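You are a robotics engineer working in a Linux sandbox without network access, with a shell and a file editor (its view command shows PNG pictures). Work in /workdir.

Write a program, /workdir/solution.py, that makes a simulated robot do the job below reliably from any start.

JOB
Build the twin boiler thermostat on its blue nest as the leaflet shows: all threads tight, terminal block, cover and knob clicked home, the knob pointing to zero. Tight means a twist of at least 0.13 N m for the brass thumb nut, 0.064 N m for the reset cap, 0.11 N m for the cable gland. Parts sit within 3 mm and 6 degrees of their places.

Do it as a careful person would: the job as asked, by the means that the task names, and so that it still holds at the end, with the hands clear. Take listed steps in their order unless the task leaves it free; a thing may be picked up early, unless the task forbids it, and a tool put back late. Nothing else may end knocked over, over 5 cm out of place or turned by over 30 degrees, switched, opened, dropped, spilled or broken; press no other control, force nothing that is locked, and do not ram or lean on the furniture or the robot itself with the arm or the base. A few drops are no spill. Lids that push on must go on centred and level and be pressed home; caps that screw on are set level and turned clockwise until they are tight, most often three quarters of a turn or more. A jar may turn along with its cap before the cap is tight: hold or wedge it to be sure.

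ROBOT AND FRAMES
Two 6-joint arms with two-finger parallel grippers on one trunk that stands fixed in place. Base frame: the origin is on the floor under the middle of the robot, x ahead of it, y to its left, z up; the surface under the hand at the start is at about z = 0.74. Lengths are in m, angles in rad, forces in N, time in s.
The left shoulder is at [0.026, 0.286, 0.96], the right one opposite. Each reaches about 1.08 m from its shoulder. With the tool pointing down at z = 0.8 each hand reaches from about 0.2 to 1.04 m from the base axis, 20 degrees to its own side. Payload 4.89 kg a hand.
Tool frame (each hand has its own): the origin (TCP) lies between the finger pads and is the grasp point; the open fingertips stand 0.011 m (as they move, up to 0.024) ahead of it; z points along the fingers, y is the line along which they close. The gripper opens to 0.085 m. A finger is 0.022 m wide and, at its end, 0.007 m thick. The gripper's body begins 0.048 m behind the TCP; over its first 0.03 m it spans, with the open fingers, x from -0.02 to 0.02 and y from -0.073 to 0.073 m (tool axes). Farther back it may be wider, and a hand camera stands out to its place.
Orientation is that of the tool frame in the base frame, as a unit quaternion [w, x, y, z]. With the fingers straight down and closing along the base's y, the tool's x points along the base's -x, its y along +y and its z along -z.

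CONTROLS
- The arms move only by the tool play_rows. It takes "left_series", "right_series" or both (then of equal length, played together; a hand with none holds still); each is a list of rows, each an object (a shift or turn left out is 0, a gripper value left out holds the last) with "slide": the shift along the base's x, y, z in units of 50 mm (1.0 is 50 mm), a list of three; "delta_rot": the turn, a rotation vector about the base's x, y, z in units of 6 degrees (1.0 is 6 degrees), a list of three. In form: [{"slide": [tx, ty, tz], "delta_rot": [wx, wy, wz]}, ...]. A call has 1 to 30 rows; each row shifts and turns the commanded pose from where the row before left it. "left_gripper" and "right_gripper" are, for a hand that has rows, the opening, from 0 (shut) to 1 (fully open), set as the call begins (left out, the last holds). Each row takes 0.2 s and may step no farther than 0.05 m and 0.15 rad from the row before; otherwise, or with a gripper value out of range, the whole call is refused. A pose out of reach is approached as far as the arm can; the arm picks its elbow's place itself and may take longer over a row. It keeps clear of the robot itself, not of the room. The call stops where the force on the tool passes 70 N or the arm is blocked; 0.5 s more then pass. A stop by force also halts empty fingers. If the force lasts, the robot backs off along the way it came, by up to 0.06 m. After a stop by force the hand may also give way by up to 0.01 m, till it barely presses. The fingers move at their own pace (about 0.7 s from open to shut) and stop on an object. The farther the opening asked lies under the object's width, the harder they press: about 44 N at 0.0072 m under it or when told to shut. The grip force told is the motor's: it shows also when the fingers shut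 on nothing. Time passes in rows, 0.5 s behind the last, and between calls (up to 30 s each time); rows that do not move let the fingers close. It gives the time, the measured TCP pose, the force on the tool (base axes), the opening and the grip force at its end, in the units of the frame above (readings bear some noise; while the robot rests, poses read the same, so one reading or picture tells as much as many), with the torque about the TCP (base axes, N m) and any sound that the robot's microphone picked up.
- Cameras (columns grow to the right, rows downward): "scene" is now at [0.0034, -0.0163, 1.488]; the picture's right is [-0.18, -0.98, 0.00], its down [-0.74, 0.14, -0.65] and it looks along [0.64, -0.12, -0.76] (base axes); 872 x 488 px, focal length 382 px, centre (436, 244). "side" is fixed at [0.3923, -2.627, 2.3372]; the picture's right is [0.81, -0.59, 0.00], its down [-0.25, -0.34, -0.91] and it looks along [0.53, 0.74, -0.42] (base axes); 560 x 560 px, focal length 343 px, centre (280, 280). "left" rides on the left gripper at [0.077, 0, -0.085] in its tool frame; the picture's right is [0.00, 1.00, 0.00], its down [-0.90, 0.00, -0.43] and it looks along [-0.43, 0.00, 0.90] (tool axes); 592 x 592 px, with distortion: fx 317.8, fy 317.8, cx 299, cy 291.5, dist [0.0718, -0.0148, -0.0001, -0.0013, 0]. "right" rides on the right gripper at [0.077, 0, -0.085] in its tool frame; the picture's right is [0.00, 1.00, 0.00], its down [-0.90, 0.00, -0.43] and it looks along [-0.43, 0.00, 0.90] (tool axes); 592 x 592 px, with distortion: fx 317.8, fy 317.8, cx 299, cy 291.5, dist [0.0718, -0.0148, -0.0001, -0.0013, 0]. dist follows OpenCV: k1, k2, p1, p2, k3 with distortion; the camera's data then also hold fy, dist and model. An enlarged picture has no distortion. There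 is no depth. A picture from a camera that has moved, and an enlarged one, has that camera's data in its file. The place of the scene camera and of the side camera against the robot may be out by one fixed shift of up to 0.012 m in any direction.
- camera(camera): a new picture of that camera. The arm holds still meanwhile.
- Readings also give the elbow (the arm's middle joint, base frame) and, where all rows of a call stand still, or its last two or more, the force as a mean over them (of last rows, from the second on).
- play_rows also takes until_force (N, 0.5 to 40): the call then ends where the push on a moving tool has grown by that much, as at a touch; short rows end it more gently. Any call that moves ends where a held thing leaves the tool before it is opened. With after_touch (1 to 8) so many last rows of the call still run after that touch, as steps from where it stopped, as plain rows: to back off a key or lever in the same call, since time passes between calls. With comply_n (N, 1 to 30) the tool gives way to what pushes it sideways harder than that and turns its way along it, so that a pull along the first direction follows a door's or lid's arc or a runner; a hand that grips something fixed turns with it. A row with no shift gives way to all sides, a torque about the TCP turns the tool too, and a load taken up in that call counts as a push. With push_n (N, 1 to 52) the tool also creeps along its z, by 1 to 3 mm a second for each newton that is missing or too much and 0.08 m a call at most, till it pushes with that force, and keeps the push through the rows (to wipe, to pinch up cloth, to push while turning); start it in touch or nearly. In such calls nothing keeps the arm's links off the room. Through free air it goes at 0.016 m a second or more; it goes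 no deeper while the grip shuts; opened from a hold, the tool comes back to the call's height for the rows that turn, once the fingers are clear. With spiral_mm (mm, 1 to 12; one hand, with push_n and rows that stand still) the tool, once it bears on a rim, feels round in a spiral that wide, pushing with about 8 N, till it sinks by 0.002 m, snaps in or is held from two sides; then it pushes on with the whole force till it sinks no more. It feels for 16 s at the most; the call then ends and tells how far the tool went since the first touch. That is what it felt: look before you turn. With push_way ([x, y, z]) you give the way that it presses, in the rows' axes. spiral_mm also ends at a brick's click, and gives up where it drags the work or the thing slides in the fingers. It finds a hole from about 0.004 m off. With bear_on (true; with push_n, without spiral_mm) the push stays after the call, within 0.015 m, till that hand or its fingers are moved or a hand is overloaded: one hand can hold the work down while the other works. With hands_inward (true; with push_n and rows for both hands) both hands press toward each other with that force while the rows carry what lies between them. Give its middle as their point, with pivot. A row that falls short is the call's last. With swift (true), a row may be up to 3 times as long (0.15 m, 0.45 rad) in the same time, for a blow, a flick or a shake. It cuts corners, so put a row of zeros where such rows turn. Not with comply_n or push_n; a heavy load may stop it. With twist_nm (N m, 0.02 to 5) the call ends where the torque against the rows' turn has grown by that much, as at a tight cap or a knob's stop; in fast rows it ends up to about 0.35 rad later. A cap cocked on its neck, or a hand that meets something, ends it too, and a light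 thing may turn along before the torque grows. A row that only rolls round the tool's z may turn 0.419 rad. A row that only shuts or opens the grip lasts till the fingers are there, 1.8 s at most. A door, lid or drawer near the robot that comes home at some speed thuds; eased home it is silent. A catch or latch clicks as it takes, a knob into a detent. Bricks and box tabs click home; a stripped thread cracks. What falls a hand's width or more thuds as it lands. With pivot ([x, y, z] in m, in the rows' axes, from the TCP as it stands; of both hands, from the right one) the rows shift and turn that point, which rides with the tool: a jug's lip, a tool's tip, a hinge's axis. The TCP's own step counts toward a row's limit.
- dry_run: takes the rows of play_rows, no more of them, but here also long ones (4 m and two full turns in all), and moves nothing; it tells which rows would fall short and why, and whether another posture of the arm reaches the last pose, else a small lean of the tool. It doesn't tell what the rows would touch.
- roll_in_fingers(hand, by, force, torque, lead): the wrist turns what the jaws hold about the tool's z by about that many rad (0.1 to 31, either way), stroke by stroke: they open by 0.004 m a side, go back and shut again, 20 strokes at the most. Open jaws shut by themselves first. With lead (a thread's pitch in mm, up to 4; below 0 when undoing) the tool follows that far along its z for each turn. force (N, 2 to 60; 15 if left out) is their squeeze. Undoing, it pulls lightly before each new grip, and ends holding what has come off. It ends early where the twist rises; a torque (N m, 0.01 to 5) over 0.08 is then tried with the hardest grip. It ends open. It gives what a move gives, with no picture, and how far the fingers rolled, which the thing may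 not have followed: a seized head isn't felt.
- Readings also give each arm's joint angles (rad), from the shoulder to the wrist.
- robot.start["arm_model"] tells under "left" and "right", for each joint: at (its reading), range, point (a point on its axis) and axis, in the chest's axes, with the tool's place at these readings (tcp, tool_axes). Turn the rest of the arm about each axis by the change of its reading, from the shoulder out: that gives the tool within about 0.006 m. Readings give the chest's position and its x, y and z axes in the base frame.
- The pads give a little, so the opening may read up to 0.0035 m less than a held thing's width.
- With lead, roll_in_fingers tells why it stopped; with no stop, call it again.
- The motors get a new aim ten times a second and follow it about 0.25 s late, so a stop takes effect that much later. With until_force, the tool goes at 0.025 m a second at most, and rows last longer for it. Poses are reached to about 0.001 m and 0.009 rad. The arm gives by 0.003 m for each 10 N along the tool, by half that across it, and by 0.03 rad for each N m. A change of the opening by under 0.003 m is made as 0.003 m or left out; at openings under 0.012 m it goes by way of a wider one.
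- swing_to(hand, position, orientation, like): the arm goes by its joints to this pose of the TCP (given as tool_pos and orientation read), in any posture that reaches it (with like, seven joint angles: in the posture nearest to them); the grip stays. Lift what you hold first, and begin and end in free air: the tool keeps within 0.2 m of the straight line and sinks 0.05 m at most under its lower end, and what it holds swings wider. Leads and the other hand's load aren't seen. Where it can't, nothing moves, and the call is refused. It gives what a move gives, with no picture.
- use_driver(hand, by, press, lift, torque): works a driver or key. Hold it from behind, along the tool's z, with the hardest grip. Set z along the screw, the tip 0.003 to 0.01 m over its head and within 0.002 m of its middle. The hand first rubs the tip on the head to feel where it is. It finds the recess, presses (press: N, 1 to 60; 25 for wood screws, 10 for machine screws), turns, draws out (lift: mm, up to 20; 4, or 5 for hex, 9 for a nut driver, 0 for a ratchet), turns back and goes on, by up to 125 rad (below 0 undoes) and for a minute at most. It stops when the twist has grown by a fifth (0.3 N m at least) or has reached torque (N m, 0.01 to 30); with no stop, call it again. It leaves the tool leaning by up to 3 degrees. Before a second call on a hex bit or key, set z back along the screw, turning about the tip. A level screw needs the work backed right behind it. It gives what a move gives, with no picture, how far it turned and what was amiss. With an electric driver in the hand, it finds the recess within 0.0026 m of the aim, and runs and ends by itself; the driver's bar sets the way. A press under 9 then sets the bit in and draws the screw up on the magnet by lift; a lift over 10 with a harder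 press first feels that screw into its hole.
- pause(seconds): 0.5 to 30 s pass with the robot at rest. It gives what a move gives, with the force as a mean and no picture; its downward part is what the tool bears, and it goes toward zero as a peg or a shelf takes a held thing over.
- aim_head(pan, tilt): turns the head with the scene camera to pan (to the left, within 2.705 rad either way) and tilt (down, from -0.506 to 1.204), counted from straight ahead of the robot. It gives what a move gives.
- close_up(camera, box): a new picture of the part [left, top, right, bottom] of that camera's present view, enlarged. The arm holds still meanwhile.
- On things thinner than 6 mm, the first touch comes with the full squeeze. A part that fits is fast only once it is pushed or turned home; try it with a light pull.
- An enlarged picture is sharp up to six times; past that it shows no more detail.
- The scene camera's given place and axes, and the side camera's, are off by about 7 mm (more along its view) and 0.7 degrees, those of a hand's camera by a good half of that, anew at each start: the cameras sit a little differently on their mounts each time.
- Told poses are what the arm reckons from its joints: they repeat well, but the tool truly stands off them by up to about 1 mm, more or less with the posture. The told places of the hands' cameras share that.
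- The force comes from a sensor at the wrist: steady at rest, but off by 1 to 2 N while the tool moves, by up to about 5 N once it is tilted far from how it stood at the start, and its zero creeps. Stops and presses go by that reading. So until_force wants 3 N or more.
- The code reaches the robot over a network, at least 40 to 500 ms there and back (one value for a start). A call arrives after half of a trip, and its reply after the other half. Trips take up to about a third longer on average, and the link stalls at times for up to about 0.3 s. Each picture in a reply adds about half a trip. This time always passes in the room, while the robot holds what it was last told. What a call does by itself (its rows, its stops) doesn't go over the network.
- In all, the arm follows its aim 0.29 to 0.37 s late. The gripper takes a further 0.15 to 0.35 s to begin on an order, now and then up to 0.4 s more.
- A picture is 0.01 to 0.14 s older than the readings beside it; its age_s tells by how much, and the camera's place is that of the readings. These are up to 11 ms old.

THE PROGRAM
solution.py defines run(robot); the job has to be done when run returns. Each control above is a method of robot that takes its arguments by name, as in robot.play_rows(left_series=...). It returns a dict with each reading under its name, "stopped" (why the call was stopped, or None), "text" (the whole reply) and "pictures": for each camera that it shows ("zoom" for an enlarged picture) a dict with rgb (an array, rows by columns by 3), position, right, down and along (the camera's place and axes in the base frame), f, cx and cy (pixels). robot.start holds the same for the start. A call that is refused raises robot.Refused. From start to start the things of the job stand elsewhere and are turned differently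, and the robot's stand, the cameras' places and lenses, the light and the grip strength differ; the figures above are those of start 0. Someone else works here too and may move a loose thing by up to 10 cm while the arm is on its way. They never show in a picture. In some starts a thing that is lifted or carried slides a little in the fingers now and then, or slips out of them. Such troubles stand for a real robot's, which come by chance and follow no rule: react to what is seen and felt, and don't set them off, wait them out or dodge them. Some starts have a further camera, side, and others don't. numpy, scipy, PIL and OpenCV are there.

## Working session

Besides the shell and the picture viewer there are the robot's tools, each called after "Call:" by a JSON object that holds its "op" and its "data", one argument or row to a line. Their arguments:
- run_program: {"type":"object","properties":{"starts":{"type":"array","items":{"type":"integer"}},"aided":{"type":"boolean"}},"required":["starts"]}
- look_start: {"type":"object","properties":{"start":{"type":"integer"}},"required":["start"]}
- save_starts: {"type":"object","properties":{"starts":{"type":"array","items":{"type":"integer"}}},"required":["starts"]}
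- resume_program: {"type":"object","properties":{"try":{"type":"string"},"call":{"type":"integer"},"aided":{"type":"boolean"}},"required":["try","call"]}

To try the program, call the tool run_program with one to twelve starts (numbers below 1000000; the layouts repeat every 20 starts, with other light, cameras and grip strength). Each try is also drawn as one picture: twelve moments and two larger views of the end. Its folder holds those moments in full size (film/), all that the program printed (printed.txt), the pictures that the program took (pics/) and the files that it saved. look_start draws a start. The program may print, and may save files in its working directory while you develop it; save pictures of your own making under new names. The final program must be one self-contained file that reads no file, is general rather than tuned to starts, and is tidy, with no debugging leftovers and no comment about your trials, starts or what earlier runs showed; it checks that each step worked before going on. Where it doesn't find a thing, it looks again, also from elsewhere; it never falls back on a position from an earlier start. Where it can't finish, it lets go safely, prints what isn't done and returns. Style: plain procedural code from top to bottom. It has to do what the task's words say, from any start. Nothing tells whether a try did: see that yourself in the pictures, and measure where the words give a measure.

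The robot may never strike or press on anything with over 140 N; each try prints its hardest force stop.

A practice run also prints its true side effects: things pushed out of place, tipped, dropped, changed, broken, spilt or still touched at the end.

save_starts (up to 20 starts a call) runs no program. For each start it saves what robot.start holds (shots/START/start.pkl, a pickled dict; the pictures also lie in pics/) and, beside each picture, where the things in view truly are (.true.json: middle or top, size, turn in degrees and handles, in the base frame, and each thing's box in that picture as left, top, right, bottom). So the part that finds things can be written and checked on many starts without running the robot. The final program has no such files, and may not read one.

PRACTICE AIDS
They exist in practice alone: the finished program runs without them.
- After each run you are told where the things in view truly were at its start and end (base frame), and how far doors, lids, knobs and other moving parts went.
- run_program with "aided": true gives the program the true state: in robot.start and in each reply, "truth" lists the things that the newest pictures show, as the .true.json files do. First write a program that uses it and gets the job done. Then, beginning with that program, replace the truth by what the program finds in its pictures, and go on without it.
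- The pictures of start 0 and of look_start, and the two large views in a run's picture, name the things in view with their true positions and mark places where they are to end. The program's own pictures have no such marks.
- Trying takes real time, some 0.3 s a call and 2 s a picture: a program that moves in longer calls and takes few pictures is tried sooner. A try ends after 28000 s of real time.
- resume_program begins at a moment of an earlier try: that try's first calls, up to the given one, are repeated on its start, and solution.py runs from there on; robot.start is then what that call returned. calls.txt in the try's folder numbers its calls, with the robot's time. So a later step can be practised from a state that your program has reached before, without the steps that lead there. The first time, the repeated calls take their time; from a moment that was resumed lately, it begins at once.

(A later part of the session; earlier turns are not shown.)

```bash
cd /workdir; for s in 48; do cut -c1-200 runs/015_start$s/printed.txt | head -90; done
```

```text
calibrate left 13 0.51 [-0.09 -0.02] [1.17 2.93 2.87] [ 0.31  0.23 -0.3 ]
calibrate right 15 0.58 [0.02 0.02] [-1.26  2.47 -6.11] [0.42 0.32 0.23]
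      search chassis 22s e0.49 c0.88 [-235. -125.   43.] up[0. 0. 1.]
      search sensor 14s e0.43 c0.55 [-336.  190.   11.] up[0.97 0.08 0.23]
      search sensor 14s e0.48 c0.44 [-137.  -17.   15.] up[ 0.99 -0.07  0.11]
[51 t77 r341] surveyed True missing [] rss 253 nest [0.62 0.05 0.74] -90.0
  [51 t77 r351] bridge [-38. -81.  28.] up[-0.02  0.    1.  ] right w31 z2.8 1>0 way1.0 to [460. -50.  18.] up[0. 0. 1.] 8s
  [70 t134 r397] sensor [-137.  -17.   15.] up[ 0.99 -0.07  0.11] left w36 z73.3 24>60 way1.0 to rack 1s
  [92 t169 r430] chassis [-235. -125.   43.] up[0. 0. 1.] left w42 z6.5 0>0 way1.0 to SEAT 1s
      insert chassis True h[0.07] off[0.01 0.47] calls1
  [113 t198 r459] sensor [-270.   81.   44.] up[0. 0. 1.] left w36 z67.1 0>0 way1.0 to SEAT 1s
      insert sensor True h[0.05] off[ 0.03 -0.37] calls1
  [134 t229 r492] sensor [-336.  190.   11.] up[0.97 0.08 0.23] left w36 z73.3 22>60 way1.0 to rack 4s
      in hand sensor True scores [] pads[-2.1   0.04  3.69] r[-0.01  8.43 -0.08] n845 gap34.7
    [145 t249 r508] PUT FAILED sensor held
    [145 t249 r508] SET ASIDE sensor gap34.7
  [156 t266 r529] sensor [-169.  -10.   11.] up[0.94 0.26 0.21] left w36 z69.2 48>30 way1.0 to rack 5s
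  [177 t299 r559] sensor [-270.   80.   44.] up[-0.  0.  1.] left w36 z67.1 0>0 way1.0 to SEAT 1s
      insert sensor True h[-0.42] off[ 0.23 -0.34] calls1
  [198 t330 r588] deck [-402. -156.   15.] up[0.   0.01 1.  ] left w48 z3.5 0>0 way1.0 to SEAT 2s
      travel failed left bring 1 calls stopped in row 15 (left hand): the held thing left the tool; the commanded pose is now the measured one
    [208 t351 r606] PUT FAILED deck held
    [208 t351 r606] SET ASIDE deck gap0.7
    [211 t356 r609] LOOK FOR deck [-204.  -44.  116.] up[ 0.01 -0.    1.  ] tumbled
      search deck 3s None
      search deck anyhow 5s e0.62 c0.67 [-215.  -14.   22.] up[-1. -0. -0.]
    [219 t371 r629] -> [-215.  -14.   22.] up[-1. -0. -0.]
  [219 t371 r639] NO PLAN deck [-215.  -14.   22.] up[-1. -0. -0.] 11s
  [219 t371 r650] deck [-45. 101.  16.] up[ 0.01 -0.    1.  ] left w44 z6.3 15>15 way1.0 to [ 110. -100.   16.] up[0. 0. 1.] 11s
  [238 t422 r686] deck [ 111. -100.   16.] up[ 0. -0.  1.] left w48 z2.0 0>0 way1.0 to SEAT 1s
      insert deck True h[0.1] off[ 0.27 -0.13] calls1
  [259 t450 r730] NO PLAN deck [-215.  -14.   22.] up[-1. -0. -0.] 12s
  [259 t450 r739] blade [-229.  -73.    4.] up[-0.  0.  1.] left w17 z2.7 0>0 way1.0 to [ 110. -100.    4.] up[0. 0. 1.] 8s
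  [278 t492 r782] NO PLAN deck [-215.  -14.   22.] up[-1. -0. -0.] 10s
  [278 t492 r784] pin [-279.  -15.   10.] up[-0. -0.  1.] left w12 z14.3 0>0 way1.0 to pin cups 1s
  [299 t524 r820] NO PLAN deck [-215.  -14.   22.] up[-1. -0. -0.] 7s
    [299 t524 r820] LOOK FOR deck [-215.  -14.   22.] up[-1. -0. -0.] tumbled
      search deck 2s None
      search deck anyhow 2s e0.62 c0.73 [-215.  -14.   22.] up[-1.  0.  0.]
    [307 t546 r841] -> [-215.  -14.   22.] up[-1.  0.  0.]
  [307 t546 r848] NO PLAN deck [-215.  -14.   22.] up[-1.  0.  0.] 7s
  [307 t546 r851] PUSH deck [-215.  -14.   22.] up[-1.  0.  0.] ('left', array([ 0.,  0., -1.]), array([-48.,   0.,   0.]))
    [311 t572 r867] LOOK FOR deck [-263.  -14.   22.] up[-1.  0.  0.] tumbled
      search deck 2s None
      search deck anyhow 2s e0.62 c0.69 [-242.  -16.   22.] up[-1. -0.  0.]
    [319 t586 r884] -> [-242.  -16.   22.] up[-1. -0.  0.]
  [319 t586 r890] deck [-242.  -16.   22.] up[-1. -0.  0.] left w48 z11.7 30>60 way1.0 to [-110.  180.   16.] up[0. 0. 1.] 7s
  [339 t628 r927] deck [-110.  181.   16.] up[0. 0. 1.] left w48 z2.0 0>0 way1.0 to SEAT 0s
      insert deck True h[-0.2] off[-0.15 -0.06] calls1
  [360 t657 r958] pin [-385.  -74.   22.] up[-0.01  0.    1.  ] left w12 z16.3 1>0 way1.0 to SEAT 1s
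      insert pin True h[-2.09] off[-0.1  -0.71] calls1
  [381 t686 r986] pin [-125. -176.   10.] up[-0.    0.01  1.  ] left w12 z15.3 1>0 way1.0 to SEAT 1s
      insert pin True h[-0.29] off[ 0.36 -0.16] calls1
  [402 t711 r1012] blade [ 109. -100.    4.] up[-0.  0.  1.] left w17 z2.7 0>0 way1.0 to SEAT 1s
      insert blade True h[-0.09] off[-0.83 -0.29] calls1
  [423 t738 r1042] blade [-462.   58.    4.] up[-0.    0.01  1.  ] left w17 z2.7 1>0 way1.0 to SEAT 1s
      insert blade True h[0.13] off[-0.06 -0.28] calls1
  [444 t765 r1072] spring [147.  15.   7.] up[-0.01 -0.01  1.  ] left w10 z8.8 1>0 way1.0 to SEAT 2s
      insert spring True h[0.89] off[ 0.12 -0.39] calls1
  [465 t791 r1103] spring [-115. -109.    7.] up[ 0. -0.  1.] left w10 z8.8 0>0 way1.0 to SEAT 1s
      insert spring True h[0.12] off[-0.44  0.08] calls1
  [486 t816 r1131] terminal [ 188. -129.    8.] up[-0.   -0.01  1.  ] left w40 z6.6 0>0 way1.0 to SEAT 0s
      insert terminal True h[0.78] off[-0.52  0.1 ] calls1
  [508 t844 r1171] bridge [460. -50.  19.] up[0. 0. 1.] right w31 z2.8 0>0 way1.0 to SEAT 0s
    [511 t852 r1176] TAKE FAILED bridge lost
    [511 t852 r1176] LOOK FOR bridge [460. -50.  19.] up[0. 0. 1.] 
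      search bridge 3s e0.59 c0.83 [ 528. -106.   18.] up[ 0. -0.  1.]
      search bridge anyhow 3s e0.59 c0.83 [ 528. -106.   18.] up[ 0. -0.  1.]
    [519 t868 r1194] -> [ 528. -106.   18.] up[ 0. -0.  1.]
  [519 t868 r1194] bridge [ 528. -106.   18.] up[ 0. -0.  1.] right w31 z2.8 0>0 way1.0 to SEAT 0s
      in hand bridge True scores [] pads[-0.02  0.    2.12] r[ 0.04 -0.04 -0.11] n1132 gap30.9
      travel failed right bring 1 calls stopped in row 3 (right hand): the held thing left the tool; the commanded pose is now the measured one
    [532 t892 r1215] PUT FAILED bridge held
    [532 t892 r1215] SET ASIDE bridge gap0.0
    [535 t897 r1218] LOOK FOR bridge [-12.   1. 177.] up[ 0.   -0.01  1.  ] tumbled
      search bridge 3s e0.39 c0.63 [-33.  39.  51.] up[ 0.17 -0.18  0.97]
      search bridge anyhow 3s e0.39 c0.48 [-40.   3. 189.] up[-0.59 -0.65 -0.48]
      search bridge 3s None
      search bridge anyhow 2s e0.42 c0.39 [ 25. 237. 138.] up[-0.95 -0.24  0.21]
      search bridge 4s None
      search bridge anyhow 10s e0.41 c0.38 [182. 231.  97.] up[ 0.37  0.84 -0.39]
    [595 t1013 r1336] -> [-33.  39.  51.] up[ 0.17 -0.18  0.97]
  [595 t1013 r1342] bridge [-33.  39.  51.] up[ 0.17 -0.18  0.97] right w6 z19.7 22>30 way0.9 to [390. 110.  18.] up[0. 0. 1.] 6s
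    [597 t1035 r1358] TAKE FAILED bridge lost
    [597 t1035 r1358] LOOK FOR bridge [-33.  39.  51.] up[ 0.17 -0.18  0.97] tumbled
      search bridge 3s None
      search bridge anyhow 3s e0.37 c0.82 [ 6. 27. 94.] up[ 0.08 -0.05 -1.  ]
      search bridge 3s None
      search bridge anyhow 3s None
      stock: cover was [ 80. 150.  29.] up[-0.  1. -0.] now [ 80. 151.  29.] up[ 0.  1. -0.]
```

```bash
cd /workdir; sed -n 71,98p runs/015_start54/printed.txt | cut -c1-200; grep -n -A12 'PUSH spring' runs/015_start54/log.txt | cut -c1-220 | tail -50
```

```text
      search spring anyhow 1s e0.43 c0.80 [ 77. 156.   3.] up[ 0.95 -0.3  -0.09]
      search spring 3s None
      search spring anyhow 6s e0.41 c0.84 [ 78. 155.   5.] up[ 0.98 -0.21  0.02]
    [479 t891 r1100] -> [ 78. 155.   4.] up[1.   0.08 0.  ]
  [479 t891 r1100] NO PLAN spring [ 78. 155.   4.] up[1.   0.08 0.  ] 0s
  [479 t891 r1103] PUSH spring [ 78. 155.   4.] up[1.   0.08 0.  ] ('right', array([ 0.,  0., -1.]), array([-48.,  -0.,   0.]))
    [483 t916 r1116] LOOK FOR spring [ 30. 155.   4.] up[1.   0.08 0.  ] tumbled
      search spring 2s None
      search spring anyhow 6s e0.38 c0.86 [ 37. 150.   4.] up[ 0.91 -0.4   0.07]
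    [532 t999 r1190] -> [ 37. 150.   4.] up[ 0.91 -0.4   0.07]
  [532 t999 r1190] NO PLAN spring [ 37. 150.   4.] up[ 0.91 -0.4   0.07] 0s
  [532 t999 r1193] PUSH spring [ 37. 150.   4.] up[ 0.91 -0.4   0.07] ('right', array([ 0.,  0., -1.]), array([-48.,  -0.,   0.]))
    [536 t1024 r1206] LOOK FOR spring [-11. 150.   4.] up[ 0.91 -0.4   0.07] tumbled
      search spring 2s None
      search spring anyhow 5s e0.36 c0.79 [ -3. 143.   6.] up[ 0.98 -0.04 -0.21]
    [587 t1120 r1288] -> [ -3. 143.   6.] up[ 0.98 -0.04 -0.21]
  [587 t1120 r1289] NO PLAN spring [ -3. 143.   6.] up[ 0.98 -0.04 -0.21] 1s
  [587 t1120 r1292] PUSH spring [ -3. 143.   6.] up[ 0.98 -0.04 -0.21] ('right', array([ 0.,  0., -1.]), array([-44.,  18.,   0.]))
    [591 t1145 r1305] LOOK FOR spring [-47. 162.   6.] up[ 0.98 -0.04 -0.21] tumbled
      search spring 2s None
      search spring anyhow 5s e0.42 c0.85 [-38. 150.   5.] up[0.96 0.24 0.11]
    [640 t1225 r1379] -> [-38. 150.   5.] up[0.96 0.24 0.11]
  [640 t1225 r1381] NO PLAN spring [-38. 150.   5.] up[0.96 0.24 0.11] 2s
  [640 t1225 r1384] PUSH spring [-38. 150.   5.] up[0.96 0.24 0.11] ('right', array([ 0.,  0., -1.]), array([-48.,  -0.,   0.]))
    [644 t1251 r1400] LOOK FOR spring [-86. 150.   5.] up[0.96 0.24 0.11] tumbled
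      travel failed right travel 0 calls False
      travel failed right travel 0 calls False
      travel failed left bench_pictures 0 calls False
940-    [483 t916 r1116] LOOK FOR spring [ 30. 155.   4.] up[1.   0.08 0.  ] tumbled
941-    #484 920.6 play_rows {'right_series': 17} -> [ 570.53 -300.28  360.66] F[1.  0.2 0.9] Tz0.030 gap3.9 g0 e[-4.69 -1.14  0.4 ][ 0.34  0.25 -0.5 ] 
942-    #485 923.9 play_rows {'left_series': 12, 'left_gripper': 1.0} -> [-610.73   83.03  212.49] F[ 1.3  1.6 -1.1] Tz-0.100 gap84.9 g0 e[-0.57 -0.39  0.6 ][0.18 0.01 0.1 ] 
943-      pic e[-0.57 -0.39  0.6 ][0.18 0.01 0.1 ]
944-      pic e[-0.57 -0.39  0.6 ][0.18 0.01 0.1 ]
945-    #488 926.8 play_rows {'left_series': 7, 'left_gripper': 1.0} -> [-361.8    81.97  211.37] F[ 1.7  1.7 -1.5] Tz-0.120 gap84.9 g0 e[-1.34  0.2   0.14][ 0.45 -0.01 -0.09] 
946-      pic e[-1.34  0.2   0.14][ 0.45 -0.01 -0.09]
947-      pic e[-1.34  0.2   0.14][ 0.45 -0.01 -0.09]
--
1003:  [532 t999 r1193] PUSH spring [ 37. 150.   4.] up[ 0.91 -0.4   0.07] ('right', array([ 0.,  0., -1.]), array([-48.,  -0.,   0.]))
1004-    #533 1015.1 play_rows {'right_series': 16, 'right_gripper': 0.047} -> [ 63.8  149.88 101.35] F[ 0.4 -0.7  0.5] Tz-0.010 gap3.7 g0 e[-2.95 -2.4  -0.2 ][ 0.06  0.63 -0.26] 
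1005-    #534 1018.9 play_rows {'right_series': 15, 'until_force': 6.0} -> [ 63.9  149.78  25.95] F[ 1.  -0.2  1.3] Tz0.000 gap3.7 g0 e[-3.09 -3.1  -0.81][ 0.07  0.53 -0.49] 
1006-    #535 1021.7 play_rows {'right_series': 10, 'until_force': 10} -> [ 15.4  150.25  27.75] F[ 0.8 -0.1  0.4] Tz0.000 gap3.7 g0 e[-2.73 -3.29  0.38][ 0.08  0.44 -0.14] 
1007-    #536 1023.9 play_rows {'right_series': 7} -> [ 15.   150.15 102.55] F[ 0.9 -0.6  0.3] Tz0.010 gap3.7 g0 e[-2.83 -2.89  0.18][ 0.08  0.32 -0.14] 
1008-    [536 t1024 r1206] LOOK FOR spring [-11. 150.   4.] up[ 0.91 -0.4   0.07] tumbled
1009-    #537 1028.5 play_rows {'right_series': 18} -> [ 569.57 -298.77  359.05] F[0.4 0.  1. ] Tz-0.020 gap3.7 g0 e[-2.92 -2.46 -0.77][ 0.09 -0.    0.2 ] 
1010-    #538 1032.2 play_rows {'left_series': 14, 'left_gripper': 1.0} -> [-603.44   19.97  212.33] F[ 1.7  1.9 -0.8] Tz-0.190 gap84.9 g0 e[ 0.51 -0.05 -0.27][ 0.29 -0.11 -0.13] 
1011-      pic e[ 0.51 -0.05 -0.27][ 0.29 -0.11 -0.13]
1012-      pic e[ 0.51 -0.05 -0.27][ 0.29 -0.11 -0.13]
1013-    #541 1036.0 play_rows {'left_series': 7, 'left_gripper': 1.0} -> [-353.74   19.86  211.68] F[ 2.3  1.7 -1.3] Tz-0.230 gap84.9 g0 e[ 0.44  0.55 -0.41][0.32 0.23 0.15] 
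1014-      pic e[ 0.44  0.55 -0.41][0.32 0.23 0.15]
1015-      pic e[ 0.44  0.55 -0.41][0.32 0.23 0.15]
--
1073:  [587 t1120 r1292] PUSH spring [ -3. 143.   6.] up[ 0.98 -0.04 -0.21] ('right', array([ 0.,  0., -1.]), array([-44.,  18.,   0.]))
1074-    #588 1135.1 play_rows {'right_series': 14, 'right_gripper': 0.047} -> [ 23.26 131.74 102.43] F[ 0.8 -0.8  0.5] Tz0.020 gap4.8 g0 e[-2.85 -3.12 -0.49][ 0.09  0.35 -0.31] 
1075-    #589 1140.0 play_rows {'right_series': 16, 'until_force': 6.0} -> [ 23.36 132.24  27.43] F[ 1.1 -0.8  1.3] Tz0.030 gap4.8 g0 e[-3.12 -3.17  0.13][ 0.21  0.48 -0.08] 
1076-    #590 1142.7 play_rows {'right_series': 10, 'until_force': 10} -> [-21.04 150.51  26.83] F[ 0.7 -1.9  1.8] Tz0.030 gap4.8 g0 e[-3.47 -3.16  0.14][-0.23  0.62 -0.43] 
1077-    #591 1144.9 play_rows {'right_series': 7} -> [-21.25 150.71 101.23] F[ 0.7 -0.2  0.2] Tz0.000 gap4.8 g0 e[-3.27 -2.96 -0.46][-0.23  0.62 -0.43] 
1078-    [591 t1145 r1305] LOOK FOR spring [-47. 162.   6.] up[ 0.98 -0.04 -0.21] tumbled
1079-    #592 1149.8 play_rows {'right_series': 19} -> [ 569.53 -299.08  360.43] F[ 0.5 -0.1  0.6] Tz0.000 gap4.8 g0 e[-3.67 -2.49 -0.03][-0.12  0.52 -0.19] 
1080-    #593 1154.3 play_rows {'left_series': 18, 'left_gripper': 1.0} -> [-531.45  -97.24  212.07] F[ 1.   2.4 -0.5] Tz-0.220 gap84.9 g0 e[-0.42  0.66 -0.18][0.39 0.3  0.15] 
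1081-      pic e[-0.42  0.66 -0.18][0.39 0.3  0.15]
1082-      pic e[-0.42  0.66 -0.18][0.39 0.3  0.15]
1083-    #596 1158.0 play_rows {'left_series': 7, 'left_gripper': 1.0} -> [-282.5   -96.21  211.25] F[ 1.5  2.7 -1.2] Tz-0.270 gap84.9 g0 e[ 0.01  1.77 -0.71][0.27 0.33 0.04] 
1084-      pic e[ 0.01  1.77 -0.71][0.27 0.33 0.04]
1085-      pic e[ 0.01  1.77 -0.71][0.27 0.33 0.04]
--
1142:  [640 t1225 r1384] PUSH spring [-38. 150.   5.] up[0.96 0.24 0.11] ('right', array([ 0.,  0., -1.]), array([-48.,  -0.,   0.]))
1143-    #641 1241.2 play_rows {'right_series': 10, 'right_gripper': 0.047} -> [ -9.09 148.99 101.21] F[ 0.5 -0.7  0.1] Tz0.020 gap4.8 g0 e[-2.6  -3.2  -1.42][-0.24  0.5  -0.47] 
1144-    #642 1245.9 play_rows {'right_series': 15, 'until_force': 6.0} -> [-12.8  150.79  26.31] F[ 0.4 -1.   1. ] Tz0.010 gap4.8 g0 e[-1.57 -2.4  -1.67][ 0.23  0.52 -0.12] 
1145-    #643 1248.6 play_rows {'right_series': 10, 'until_force': 10} -> [-60.19 149.15  26.91] F[ 0.8 -1.3  0.4] Tz0.040 gap4.8 g0 e[-2.15 -2.2  -1.31][ 0.13  0.65 -0.24] 
1146-    #644 1250.8 play_rows {'right_series': 7} -> [-59.29 149.05 101.61] F[ 1.1 -0.8  0. ] Tz0.020 gap4.8 g0 e[-2.25 -3.1  -1.61][ 0.13  0.53 -0.24] 
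1147-    [644 t1251 r1400] LOOK FOR spring [-86. 150.   5.] up[0.96 0.24 0.11] tumbled
1148-      travel failed right travel 0 calls False
1149-      travel failed right travel 0 calls False
1150-      travel failed left bench_pictures 0 calls False
1151-      travel failed right travel 0 calls False
1152-      travel failed right travel 0 calls False
1153-      travel failed left bench_pictures 0 calls False
1154-      travel failed right travel 0 calls False
```

```bash
cd /workdir; cut -c1-170 runs/015_start47/printed.txt | grep -v 'insert.*True' | head -110
```

```text
calibrate left 13 0.49 [-0.   -0.02] [ 3.61 -3.69  0.33] [-0.22 -0.21 -0.14]
calibrate right 15 0.53 [0.02 0.09] [-2.83  1.18  8.13] [ 0.29 -0.13 -0.2 ]
      search spring 5s e0.46 c0.88 [226. 138.   6.] up[ 0.01 -0.01  1.  ]
      search bridge 24s e0.47 c0.73 [ -49. -127.   27.] up[ 0.12 -0.    0.99]
      search cover 20s e0.44 c0.91 [253. 247.  29.] up[ 0. -1. -0.]
      search sensor 20s e0.47 c0.57 [-51. -72.  11.] up[ 0.97 -0.04  0.22]
[53 t102 r349] surveyed True missing [] rss 253 nest [ 0.62 -0.05  0.74] -90.0
  [53 t102 r352] sensor [-51. -72.  11.] up[ 0.97 -0.04  0.22] left w36 z73.3 22>60 way1.0 to rack 2s
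  [75 t170 r407] chassis [-241. -112.   43.] up[-0.  0.  1.] left w42 z6.5 0>0 way1.0 to SEAT 1s
  [96 t204 r441] sensor [-270.   81.   44.] up[ 0. -0.  1.] left w36 z66.1 0>0 way1.0 to SEAT 1s
  [117 t240 r477] sensor [-518.    8.   11.] up[0.97 0.07 0.23] left w36 z69.2 47>30 way1.0 to rack 5s
      in hand sensor True scores [] pads[-0.73  0.14  0.61] r[0.06 0.05 0.01] n817 gap35.2
      in hand sensor True scores [] pads[-0.15  0.01  0.18] r[ 0.01 -0.46  0.03] n879 gap35.2
  [138 t279 r509] sensor [-269.   80.   44.] up[-0.01 -0.    1.  ] left w36 z67.1 0>0 way1.0 to SEAT 1s
  [159 t313 r543] deck [-387.   98.   15.] up[0.01 0.   1.  ] left w48 z2.0 1>0 way1.0 to SEAT 2s
  [180 t346 r589] deck [-244.  159.   15.] up[-0.    0.01  1.  ] left w44 z3.5 0>0 way1.0 to [-200.  -30.   16.] up[0. 0. 1.] 11s
  [199 t384 r619] deck [-199.  -30.   16.] up[0. 0. 1.] left w48 z2.0 0>0 way1.0 to SEAT 1s
      in hand deck True scores [] pads[-0.01  0.01  3.94] r[ 0.08  0.11 -0.03] n1023 gap48.1
  [220 t414 r653] pin [-281.   21.   10.] up[ 0.02 -0.01  1.  ] left w12 z15.3 1>0 way1.0 to SEAT 1s
  [241 t445 r686] pin [-161.  121.   10.] up[0.01 0.02 1.  ] left w12 z16.3 7>7 way1.0 to SEAT 1s
    [248 t458 r694] TAKE FAILED pin lost
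    [248 t458 r694] LOOK FOR pin [-161.  121.   10.] up[-0. -0.  1.] 
      search pin 1s e0.47 c0.36 [-61. 247.  12.] up[-0.21 -0.15  0.97]
      search pin anyhow 1s e0.63 c0.88 [-68. 142.   6.] up[ 1.    0.   -0.06]
    [256 t474 r708] -> [-68. 142.   6.] up[ 1.    0.   -0.06]
  [256 t474 r708] NO PLAN pin [-68. 142.   6.] up[ 1.    0.   -0.06] 0s
  [256 t474 r712] terminal [-53. 128.   8.] up[ 0. -0.  1.] left w40 z4.6 0>0 way1.0 to [-220.  -30.    8.] up[0. 0. 1.] 3s
  [275 t509 r744] pin [-68. 142.   6.] up[ 1.    0.   -0.06] left w12 z10.5 19>1 way1.0 to [-460.  170.    5.] up[0.97 0.   0.24] 5s
  [294 t541 r779] pin [-458.  168.    5.] up[ 0.98 -0.    0.22] left w12 z12.9 47>30 way1.0 to pin cups 7s
  [315 t572 r813] pin [-385.  -75.   22.] up[-0.05 -0.    1.  ] left w12 z16.3 3>0 way1.0 to SEAT 1s
  [336 t602 r846] blade [-460. -139.    4.] up[-0.    0.02  1.  ] left w17 z2.7 1>0 way1.0 to SEAT 1s
  [357 t632 r881] blade [-469.  -77.    4.] up[-0.    0.01  1.  ] left w17 z2.7 0>0 way1.0 to SEAT 0s
  [378 t664 r915] spring [-105.   82.    7.] up[-0. -0.  1.] left w10 z8.8 0>0 way1.0 to SEAT 1s
  [399 t694 r950] spring [226. 138.   6.] up[ 0.01 -0.01  1.  ] right w10 z8.8 1>0 way1.0 to SEAT 1s
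      travel failed right bring 1 calls stopped in row 5 (right hand): the held thing left the tool; the commanded pose is now the measured one
    [410 t714 r964] PUT FAILED spring held
    [410 t714 r964] SET ASIDE spring gap0.0
    [413 t719 r967] LOOK FOR spring [140.  78. 116.] up[0. 0. 1.] tumbled
      search spring 1s None
      search spring anyhow 1s e0.47 c0.83 [195. 118.   4.] up[ 1.   -0.02 -0.03]
      search spring 0s None
      search spring anyhow 1s e0.46 c0.72 [195. 118.   3.] up[1.   0.02 0.06]
      search spring 3s None
      search spring anyhow 7s e0.39 c0.80 [195. 117.   4.] up[ 0.96  0.29 -0.04]
    [476 t842 r1077] -> [195. 118.   4.] up[ 1.   -0.02 -0.03]
  [476 t842 r1077] NO PLAN spring [195. 118.   4.] up[ 1.   -0.02 -0.03] 0s
  [476 t842 r1080] nut [155.  83.   5.] up[ 0. -0.  1.] right w20 z3.7 0>0 way1.0 to [450. -90.   5.] up[0. 0. 1.] 2s
  [495 t884 r1111] NO PLAN spring [195. 118.   4.] up[ 1.   -0.02 -0.03] 0s
  [495 t884 r1119] cover [253. 247.  29.] up[-0. -1.  0.] right w71 z35.6 0>0 way1.0 to [320.  90.  29.] up[ 0. -1.  0.] 5s
  [514 t922 r1148] NO PLAN spring [195. 118.   4.] up[ 1.   -0.02 -0.03] 0s
    [514 t922 r1148] LOOK FOR spring [195. 118.   4.] up[ 1.   -0.02 -0.03] tumbled
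      search spring 1s None
      search spring anyhow 1s e0.54 c0.78 [195. 118.   4.] up[ 1.   -0.06  0.03]
    [522 t937 r1162] -> [195. 118.   4.] up[ 1.   -0.   -0.01]
  [522 t937 r1162] NO PLAN spring [195. 118.   4.] up[ 1.   -0.   -0.01] 0s
  [522 t937 r1165] PUSH spring [195. 118.   4.] up[ 1.   -0.   -0.01] ('right', array([ 0.,  0., -1.]), array([ 0., 48.,  0.]))
    [526 t956 r1175] LOOK FOR spring [195. 166.   4.] up[ 1.   -0.   -0.01] tumbled
      search spring 1s None
      search spring anyhow 1s e0.53 c0.79 [182. 157.   4.] up[1.   0.03 0.01]
    [534 t973 r1189] -> [182. 157.   4.] up[1.   0.03 0.01]
  [534 t973 r1189] NO PLAN spring [182. 157.   4.] up[1.   0.03 0.01] 0s
  [534 t973 r1192] PUSH spring [182. 157.   4.] up[1.   0.03 0.01] ('right', array([ 0.,  0., -1.]), array([ 0., 48.,  0.]))
    [538 t990 r1202] LOOK FOR spring [182. 205.   4.] up[1.   0.03 0.01] tumbled
      search spring 2s None
      search spring anyhow 6s e0.40 c0.88 [172. 199.   5.] up[ 1.   -0.05  0.06]
    [587 t1070 r1277] -> [172. 199.   5.] up[ 1.   -0.05  0.06]
  [587 t1070 r1277] NO PLAN spring [172. 199.   5.] up[ 1.   -0.05  0.06] 0s
  [587 t1070 r1279] PUSH spring [172. 199.   5.] up[ 1.   -0.05  0.06] ('right', array([ 0.,  0., -1.]), array([-18., -44.,   0.]))
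    [591 t1096 r1293] LOOK FOR spring [154. 154.   5.] up[ 1.   -0.05  0.06] tumbled
      search spring 2s None
      search spring anyhow 5s e0.41 c0.83 [165. 156.   4.] up[ 1.   -0.01  0.03]
    [640 t1173 r1362] -> [165. 156.   4.] up[ 1.   -0.01  0.03]
  [640 t1173 r1363] NO PLAN spring [165. 156.   4.] up[ 1.   -0.01  0.03] 0s
  [640 t1173 r1364] PUSH spring [165. 156.   4.] up[ 1.   -0.01  0.03] ('right', array([ 0.,  0., -1.]), array([-48.,   0.,   0.]))
    [644 t1195 r1377] LOOK FOR spring [117. 156.   4.] up[ 1.   -0.01  0.03] tumbled
      search spring 2s None
      search spring anyhow 5s e0.40 c0.86 [121. 157.   5.] up[0.96 0.27 0.07]
    [693 t1275 r1458] -> [121. 157.   5.] up[0.96 0.27 0.07]
  [693 t1275 r1460] NO PLAN spring [121. 157.   5.] up[0.96 0.27 0.07] 2s
  [693 t1275 r1463] PUSH spring [121. 157.   5.] up[0.96 0.27 0.07] ('right', array([ 0.,  0., -1.]), array([-48.,   0.,   0.]))
    [697 t1301 r1484] LOOK FOR spring [ 73. 157.   5.] up[0.96 0.27 0.07] tumbled
      search spring 3s None
      search spring anyhow 6s e0.40 c0.82 [ 83. 159.   5.] up[ 0.94 -0.32  0.13]
    [746 t1380 r1601] -> [ 83. 159.   5.] up[ 0.94 -0.32  0.13]
  [746 t1380 r1604] spring [ 83. 159.   5.] up[ 0.94 -0.32  0.13] right w10 z5.4 53>30 way1.0 to spring pegs 3s
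  [767 t1422 r1655] spring [191. -29.  10.] up[0.02 0.01 1.  ] right w10 z8.8 1>0 way1.0 to SEAT 1s
  [788 t1452 r1706] terminal [-219.  -30.    8.] up[-0.  0.  1.] right w40 z6.6 0>0 way1.0 to SEAT 0s
  [810 t1484 r1769] bridge [ -49. -127.   27.] up[ 0.12 -0.    0.99] right w31 z-1.7 7>0 way1.0 to SEAT 2s
  [831 t1513 r1809] nut [450. -90.   5.] up[-0. -0.  1.] right w20 z2.2 0>0 way1.0 to SEAT 0s
      travel failed right bring 1 calls stopped in row 5 (right hand): the held thing left the tool; the commanded pose is now the measured one
    [841 t1530 r1828] PUT FAILED nut held
    [841 t1530 r1828] SET ASIDE nut gap0.0
    [844 t1534 r1832] LOOK FOR nut [309. -66. 103.] up[-0. -0.  1.] tumbled
      search nut 1s e0.57 c0.95 [373. -23.   5.] up[ 0.05 -0.02  1.  ]
      search nut anyhow 1s e0.57 c0.95 [373. -23.   5.] up[-0.04  0.03  1.  ]
    [852 t1551 r1851] -> [373. -23.   5.] up[ 0.05 -0.02  1.  ]
  [852 t1551 r1851] nut [373. -23.   5.] up[ 0.05 -0.02  1.  ] right w20 z3.7 3>0 way1.0 to SEAT 0s
      tighten nut 0.201 calls9
      screw nut True turned 6.01
  [907 t1667 r2089] nut [  22. -203.    5.] up[-0.  0.  1.] right w20 z2.2 0>0 way1.0 to SEAT 0s
      tighten nut 0.181 calls9
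      screw nut True turned 6.03
  [966 t1786 r2306] cover [320.  90.  29.] up[ 0. -1. -0.] right w71 z35.6 45>45 way1.0 to [340.  70.  88.] up[-1.  0.  0.] 9s
  [985 t1828 r2346] cover [340.  72.  88.] up[-1.  0. -0.] right w58 z63.1 45>45 way1.0 to [450. -90.  38.] up[0. 0. 1.] 8s
    [987 t1841 r2354] TAKE FAILED cover replan
  [987 t1841 r2361] cover [340.  72.  88.] up[ 1. -0. -0.] right w58 z63.1 45>45 way1.0 to [450. -90.  38.] up[0. 0. 1.] 8s
  [1006 t1877 r2395] cover [450. -90.  39.] up[ 0. -0.  1.] right w58 z51.0 0>0 way1.0 to SEAT 0s
  [1028 t1914 r2448] gland [ 254. -137.   11.] up[ 1.   -0.03 -0.01] right w23 z11.1 46>45 way1.0 to gland ring 2s
  [1049 t1947 r2476] gland [ 326. -125.   19.] up[ 0.01 -0.    1.  ] right w23 z11.3 1>0 way1.0 to SEAT 0s
      tighten gland 0.170 calls7
```

```bash
cd /workdir; for s in 42 49; do echo == $s; cut -c1-150 runs/015_start$s/printed.txt | grep -v 'insert.*True' | grep -v 'to SEAT [0-9]*s$' | head -75; done
```

```text
== 42
calibrate left 13 0.52 [-0.01  0.11] [-4.79  1.86 -2.3 ] [ 0.46 -0.16 -0.17]
calibrate right 15 0.57 [0.01 0.01] [ 0.3  -2.51 -9.36] [0.19 0.02 0.07]
      search spring 5s e0.48 c0.89 [469.  -7.   7.] up[-0.01  0.    1.  ]
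      search sensor 16s e0.49 c0.56 [-193.  172.   11.] up[ 0.97 -0.07  0.23]
      search sensor 13s e0.47 c0.55 [-418.   91.   10.] up[ 0.95 -0.21  0.24]
[53 t99 r349] surveyed True missing [] rss 252 nest [ 0.67 -0.05  0.74] -90.1
  [74 t160 r407] sensor [-193.  172.   11.] up[ 0.97 -0.07  0.23] left w36 z69.2 47>30 way1.0 to rack 5s
  [117 t236 r482] sensor [-418.   91.   10.] up[ 0.95 -0.21  0.24] left w36 z73.3 16>60 way1.0 to rack 5s
  [180 t342 r590] deck [-177.   24.   15.] up[ 0. -0.  1.] left w44 z3.5 0>0 way1.0 to [-450.   90.   16.] up[0. 0. 1.] 10s
      in hand deck True scores [] pads[0.12 0.02 4.66] r[ 0.02 -0.17  0.02] n1052 gap48.0
      in hand blade True scores [] pads[-0.03  0.49  0.55] r[ 0.05 -1.56  0.84] n642 gap16.8
  [283 t507 r765] blade [-256.   12.    4.] up[0.   0.01 1.  ] left w44 z2.7 1>0 way1.0 to [-220.  -30.    4.] up[0. 0. 1.] 10s
      tighten nut 0.241 calls6
      screw nut True turned 6.01
      tighten nut 0.191 calls7
      screw nut True turned 6.02
  [514 t924 r1363] cover [355.  74.  29.] up[-0.  1. -0.] right w71 z35.6 45>45 way1.0 to [460.  70.  88.] up[-1.  0.  0.] 13s
  [542 t982 r1423] cover [460.  69.  88.] up[-1.  0. -0.] right w58 z63.1 45>45 way1.0 to [460.  70.  38.] up[0. 0. 1.] 9s
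      travel failed right bring 1 calls stopped in row 7 (right hand): the held thing left the tool; the commanded pose is now the measured one
    [571 t1041 r1479] PUT FAILED cover held
    [571 t1041 r1479] SET ASIDE cover gap3.6
    [574 t1046 r1482] LOOK FOR cover [338.  27. 118.] up[-0.  0.  1.] tumbled
      search bezel 1s None
      search bezel 0s None
      stock: bezel was [376. -71.   3.] up[ 0. -0.  1.] now False
      search cover 2s e0.63 c0.87 [422. -59.  34.] up[ 0.   -0.98 -0.19]
      search cover anyhow 3s e0.55 c0.87 [433. -65.  49.] up[ 0.   -0.97  0.24]
    [581 t1067 r1510] -> [422. -59.  34.] up[ 0.   -0.98 -0.19]
    [581 t1067 r1510] LOOK FOR bezel [376. -71.   3.] up[ 0. -0.  1.] 
      search bezel 1s None
      search bezel anyhow 1s None
      search bezel 1s e0.49 c0.50 [376. -75.   6.] up[-0.07 -0.16  0.98]
      search bezel anyhow 1s e0.49 c0.50 [376. -75.   6.] up[-0.07 -0.16  0.98]
    [599 t1119 r1570] -> [376. -75.   4.] up[-0.04 -0.09  1.  ]
  [599 t1119 r1579] cover [422. -59.  33.] up[ 0.   -0.98 -0.18] right w71 z35.6 46>45 way1.0 to [460.  70.  88.] up[-1.  0.  0.] 10s
      in hand cover True scores [] pads[-2.66 -0.06  0.92] r[ 0.32 -3.67 -0.41] n767 gap70.9
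  [618 t1160 r1644] cover [459.  72.  88.] up[-1.  0. -0.] right w58 z63.1 45>45 way1.0 to [460.  70.  38.] up[0. 0. 1.] 8s
    [620 t1173 r1655] TAKE FAILED cover lost
    [620 t1173 r1655] LOOK FOR cover [459.  72.  88.] up[-1.  0. -0.] tumbled
      search cover 2s None
      search cover anyhow 3s e0.52 c0.89 [458.  72.  88.] up[-1.  0. -0.]
    [626 t1191 r1679] -> [458.  72.  88.] up[-1.  0. -0.]
  [626 t1191 r1688] cover [458.  72.  88.] up[-1.  0. -0.] right w58 z63.1 45>45 way1.0 to [460.  70.  38.] up[0. 0. 1.] 9s
      travel failed right bring 1 calls stopped in row 6 (right hand): the held thing left the tool; the commanded pose is now the measured one
    [655 t1252 r1772] PUT FAILED cover held
    [655 t1252 r1772] SET ASIDE cover gap0.0
    [658 t1258 r1776] LOOK FOR cover [250.  78. 124.] up[ 0. -0.  1.] tumbled
      search cover 2s e0.64 c0.94 [269. 121.  28.] up[-0. -1. -0.]
      search cover anyhow 3s e0.64 c0.94 [269. 121.  28.] up[-0. -1. -0.]
    [663 t1272 r1796] -> [269. 121.  28.] up[-0. -1. -0.]
  [663 t1272 r1803] cover [269. 121.  28.] up[-0. -1. -0.] right w71 z35.6 45>45 way1.0 to [460.  70.  88.] up[-1.  0.  0.] 7s
  [682 t1315 r1855] cover [459.  70.  88.] up[-1.  0.  0.] right w58 z63.1 45>45 way1.0 to [460.  70.  38.] up[0. 0. 1.] 6s
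      in hand cover False scores [] pads[-0. -0.  0.] r[0. 0. 0.] n803 gap58.0
    [693 t1342 r1886] PUT FAILED cover held
    [693 t1342 r1886] SET ASIDE cover gap58.0
      in hand cover False scores [] pads[-0. -0.  0.] r[0. 0. 0.] n803 gap58.0
    [696 t1352 r1906] PUT FAILED cover held
    [700 t1362 r1917] LOOK FOR cover [461. 239. 124.] up[-1.  0.  0.] tumbled
      search cover 0s None
      search cover anyhow 1s None
      search cover 2s None
      search cover anyhow 2s e0.44 c0.90 [459. 225.  88.] up[-1.  0.  0.]
      search cover 2s None
      search cover anyhow 4s e0.36 c0.84 [462. 218. 103.] up[-1.    0.04  0.  ]
    [754 t1463 r2026] -> [459. 225.  88.] up[-1.  0.  0.]
  [754 t1463 r2036] cover [459. 225.  88.] up[-1.  0.  0.] right w58 z63.1 45>45 way1.0 to [460.  70.  38.] up[0. 0. 1.] 9s
  [795 t1549 r2145] gland [ 463. -142.   11.] up[ 0.55 -0.84 -0.04] right w23 z12.2 62>30 way1.0 to gland ring 3s
    [802 t1565 r2155] TAKE FAILED gland lost
    [802 t1565 r2155] LOOK FOR gland [ 463. -142.   11.] up[ 0.55 -0.84 -0.03] 
      search gland 2s e0.63 c0.95 [ 387. -128.   11.] up[ 0.99 -0.14 -0.01]
    [810 t1579 r2168] -> [ 387. -128.   11.] up[ 0.99 -0.14 -0.01]
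  [810 t1579 r2171] gland [ 387. -128.   11.] up[ 0.99 -0.14 -0.01] right w23 z11.1 46>45 way1.0 to gland ring 3s
      tighten gland 0.169 calls8
      screw gland True turned 3.00
      tighten cap 0.030 calls12
== 49
calibrate left 13 0.54 [-0.01  0.  ] [-0.19 -1.37 -4.1 ] [ 0.13 -0.31 -0.13]
calibrate right 15 0.57 [0.04 0.  ] [-4.89  0.68 -8.97] [-0.16 -0.17 -0.05]
      search chassis 21s e0.47 c0.89 [-203. -131.   43.] up[-0. -0.  1.]
      search cover 28s e0.49 c0.95 [141. 104.  29.] up[-0.  1. -0.]
      search sensor 9s e0.46 c0.56 [-365.  133.   11.] up[ 0.97 -0.11  0.2 ]
[53 t99 r351] surveyed True missing [] rss 252 nest [ 0.72 -0.1   0.74] -90.0
  [53 t99 r358] sensor [-25.  23.  18.] up[0.97 0.02 0.25] right w36 z68.1 15>1 way1.0 to [370. 100.  12.] up[0.97 0.   0.23] 6s
  [93 t186 r437] sensor [373.  99.  11.] up[0.93 0.28 0.22] right w36 z72.1 32>45 way1.0 to rack 4s
  [136 t257 r503] sensor [-365.  133.   11.] up[ 0.97 -0.11  0.2 ] left w36 z67.4 3>1 way1.0 to [-110. -100.   12.] up[0.97 0.   0.23] 4s
  [155 t289 r533] sensor [-110. -100.   11.] up[ 0.97 -0.11  0.22] left w36 z69.2 47>30 way1.0 to rack 5s
    [269 t471 r712] TAKE FAILED pin lost
    [269 t471 r712] LOOK FOR pin [-283.  117.   10.] up[0. 0. 1.] 
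    [275 t486 r722] -> [-283.  117.   10.] up[-0. -0.  1.]
    [282 t500 r735] TAKE FAILED pin lost
    [282 t500 r735] LOOK FOR pin [-283.  117.   10.] up[ 0. -0.  1.] 
    [288 t512 r745] -> [-283.  117.   10.] up[ 0. -0.  1.]
    [295 t527 r757] TAKE FAILED pin lost
    [295 t527 r757] LOOK FOR pin [-283.  117.   10.] up[ 0. -0.  1.] 
    [301 t541 r769] -> [-283.  117.   10.] up[-0.02  0.    1.  ]
    [308 t556 r787] TAKE FAILED pin lost
    [308 t556 r787] LOOK FOR pin [-283.  117.   10.] up[ 0. -0.  1.] 
    [358 t640 r866] -> [-283.  117.   10.] up[0.02 0.01 1.  ]
  [358 t640 r868] pin [-283.  117.   10.] up[0.02 0.01 1.  ] left w12 z13.6 6>7 way1.0 to pin cups 3s
    [366 t659 r882] TAKE FAILED pin lost
    [366 t659 r882] LOOK FOR pin [-283.  117.   10.] up[0. 0. 1.] 
    [416 t742 r952] -> [-283.  117.   10.] up[-0.    0.01  1.  ]
    [424 t760 r964] TAKE FAILED pin lost
    [424 t760 r964] LOOK FOR pin [-283.  117.   10.] up[ 0. -0.  1.] 
    [470 t830 r1025] -> [-283.  117.   10.] up[-0.02 -0.03  1.  ]
  [470 t830 r1027] pin [-283.  117.   10.] up[-0.02 -0.03  1.  ] left w12 z15.4 17>15 way1.0 to pin cups 2s
  [513 t890 r1092] blade [-203.   41.    4.] up[-0. -0.  1.] left w44 z4.8 15>15 way1.0 to [-450.   90.    4.] up[0. 0. 1.] 7s
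      tighten nut 0.181 calls9
      screw nut True turned 5.98
      tighten nut 0.198 calls6
      screw nut True turned 6.01
  [771 t1324 r1847] cover [141. 104.  29.] up[-0.  1. -0.] right w71 z35.6 45>45 way1.0 to [210.  70.  88.] up[-1.  0.  0.] 9s
    [773 t1336 r1857] TAKE FAILED cover lost
    [773 t1336 r1857] LOOK FOR cover [141. 104.  29.] up[-0.  1. -0.] 
    [779 t1351 r1872] -> [141. 104.  29.] up[-0.  1. -0.]
  [779 t1351 r1882] cover [141. 104.  29.] up[-0.  1. -0.] right w71 z35.6 45>45 way1.0 to [210.  70.  88.] up[-1.  0.  0.] 10s
      in hand cover True scores [] pads[2.5  0.1  3.09] r[-0.2  -0.02  0.87] n1054 gap70.7
  [798 t1390 r1932] cover [210.  71.  88.] up[-1.  0.  0.] right w58 z63.1 45>45 way1.0 to [450.  40.  38.] up[0. 0. 1.] 8s
      in hand cover False scores [] pads[ 0. -0. -0.] r[-0. -0. -0.] n873 gap58.1
    [809 t1417 r1958] PUT FAILED cover held
    [809 t1417 r1958] SET ASIDE cover gap58.1
      in hand cover False scores [] pads[ 0. -0. -0.] r[-0. -0. -0.] n873 gap58.1
    [812 t1427 r1979] PUT FAILED cover held
    [816 t1436 r1990] LOOK FOR cover [460. 209. 119.] up[-1. -0. -0.] tumbled
      search cover 3s None
      search cover anyhow 3s e0.43 c0.92 [459. 210.  89.] up[-1.   -0.01 -0.  ]
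      search cover 4s None
      search cover anyhow 3s e0.49 c0.94 [459. 210.  88.] up[-1.  0.  0.]
    [828 t1474 r2034] -> [459. 210.  88.] up[-1.  0.  0.]
  [828 t1474 r2042] cover [459. 210.  88.] up[-1.  0.  0.] right w58 z63.1 45>45 way1.0 to [450.  40.  38.] up[0. 0. 1.] 9s
  [869 t1557 r2144] gland [ 180. -173.   12.] up[ 1.    0.02 -0.02] right w23 z11.1 46>45 way1.0 to gland ring 2s
      tighten gland 0.160 calls7
      screw gland True turned 2.97
      tighten cap 0.250 calls9
      screw cap True turned 2.98
      travel failed right bring 1 calls stopped in row 6 (right hand): the held thing left the tool; the commanded pose is now the measured one
    [984 t1756 r2431] PUT FAILED bezel held
    [984 t1756 r2431] SET ASIDE bezel gap0.0
    [987 t1761 r2434] LOOK FOR bezel [ 37.  63. 174.] up[-0.01  0.    1.  ] tumbled
      search bezel 0s e0.71 c0.50 [58. 87.  4.] up[-0.01  0.    1.  ]
      search bezel anyhow 1s e0.71 c0.50 [58. 87.  4.] up[-0.01  0.    1.  ]
    [993 t1773 r2445] -> [58. 87.  4.] up[-0.01  0.    1.  ]
    [1036 t1843 r2527] PRESS ON knob
The thermostat is built.
[1042 t1856 r2547] end rss 304
```

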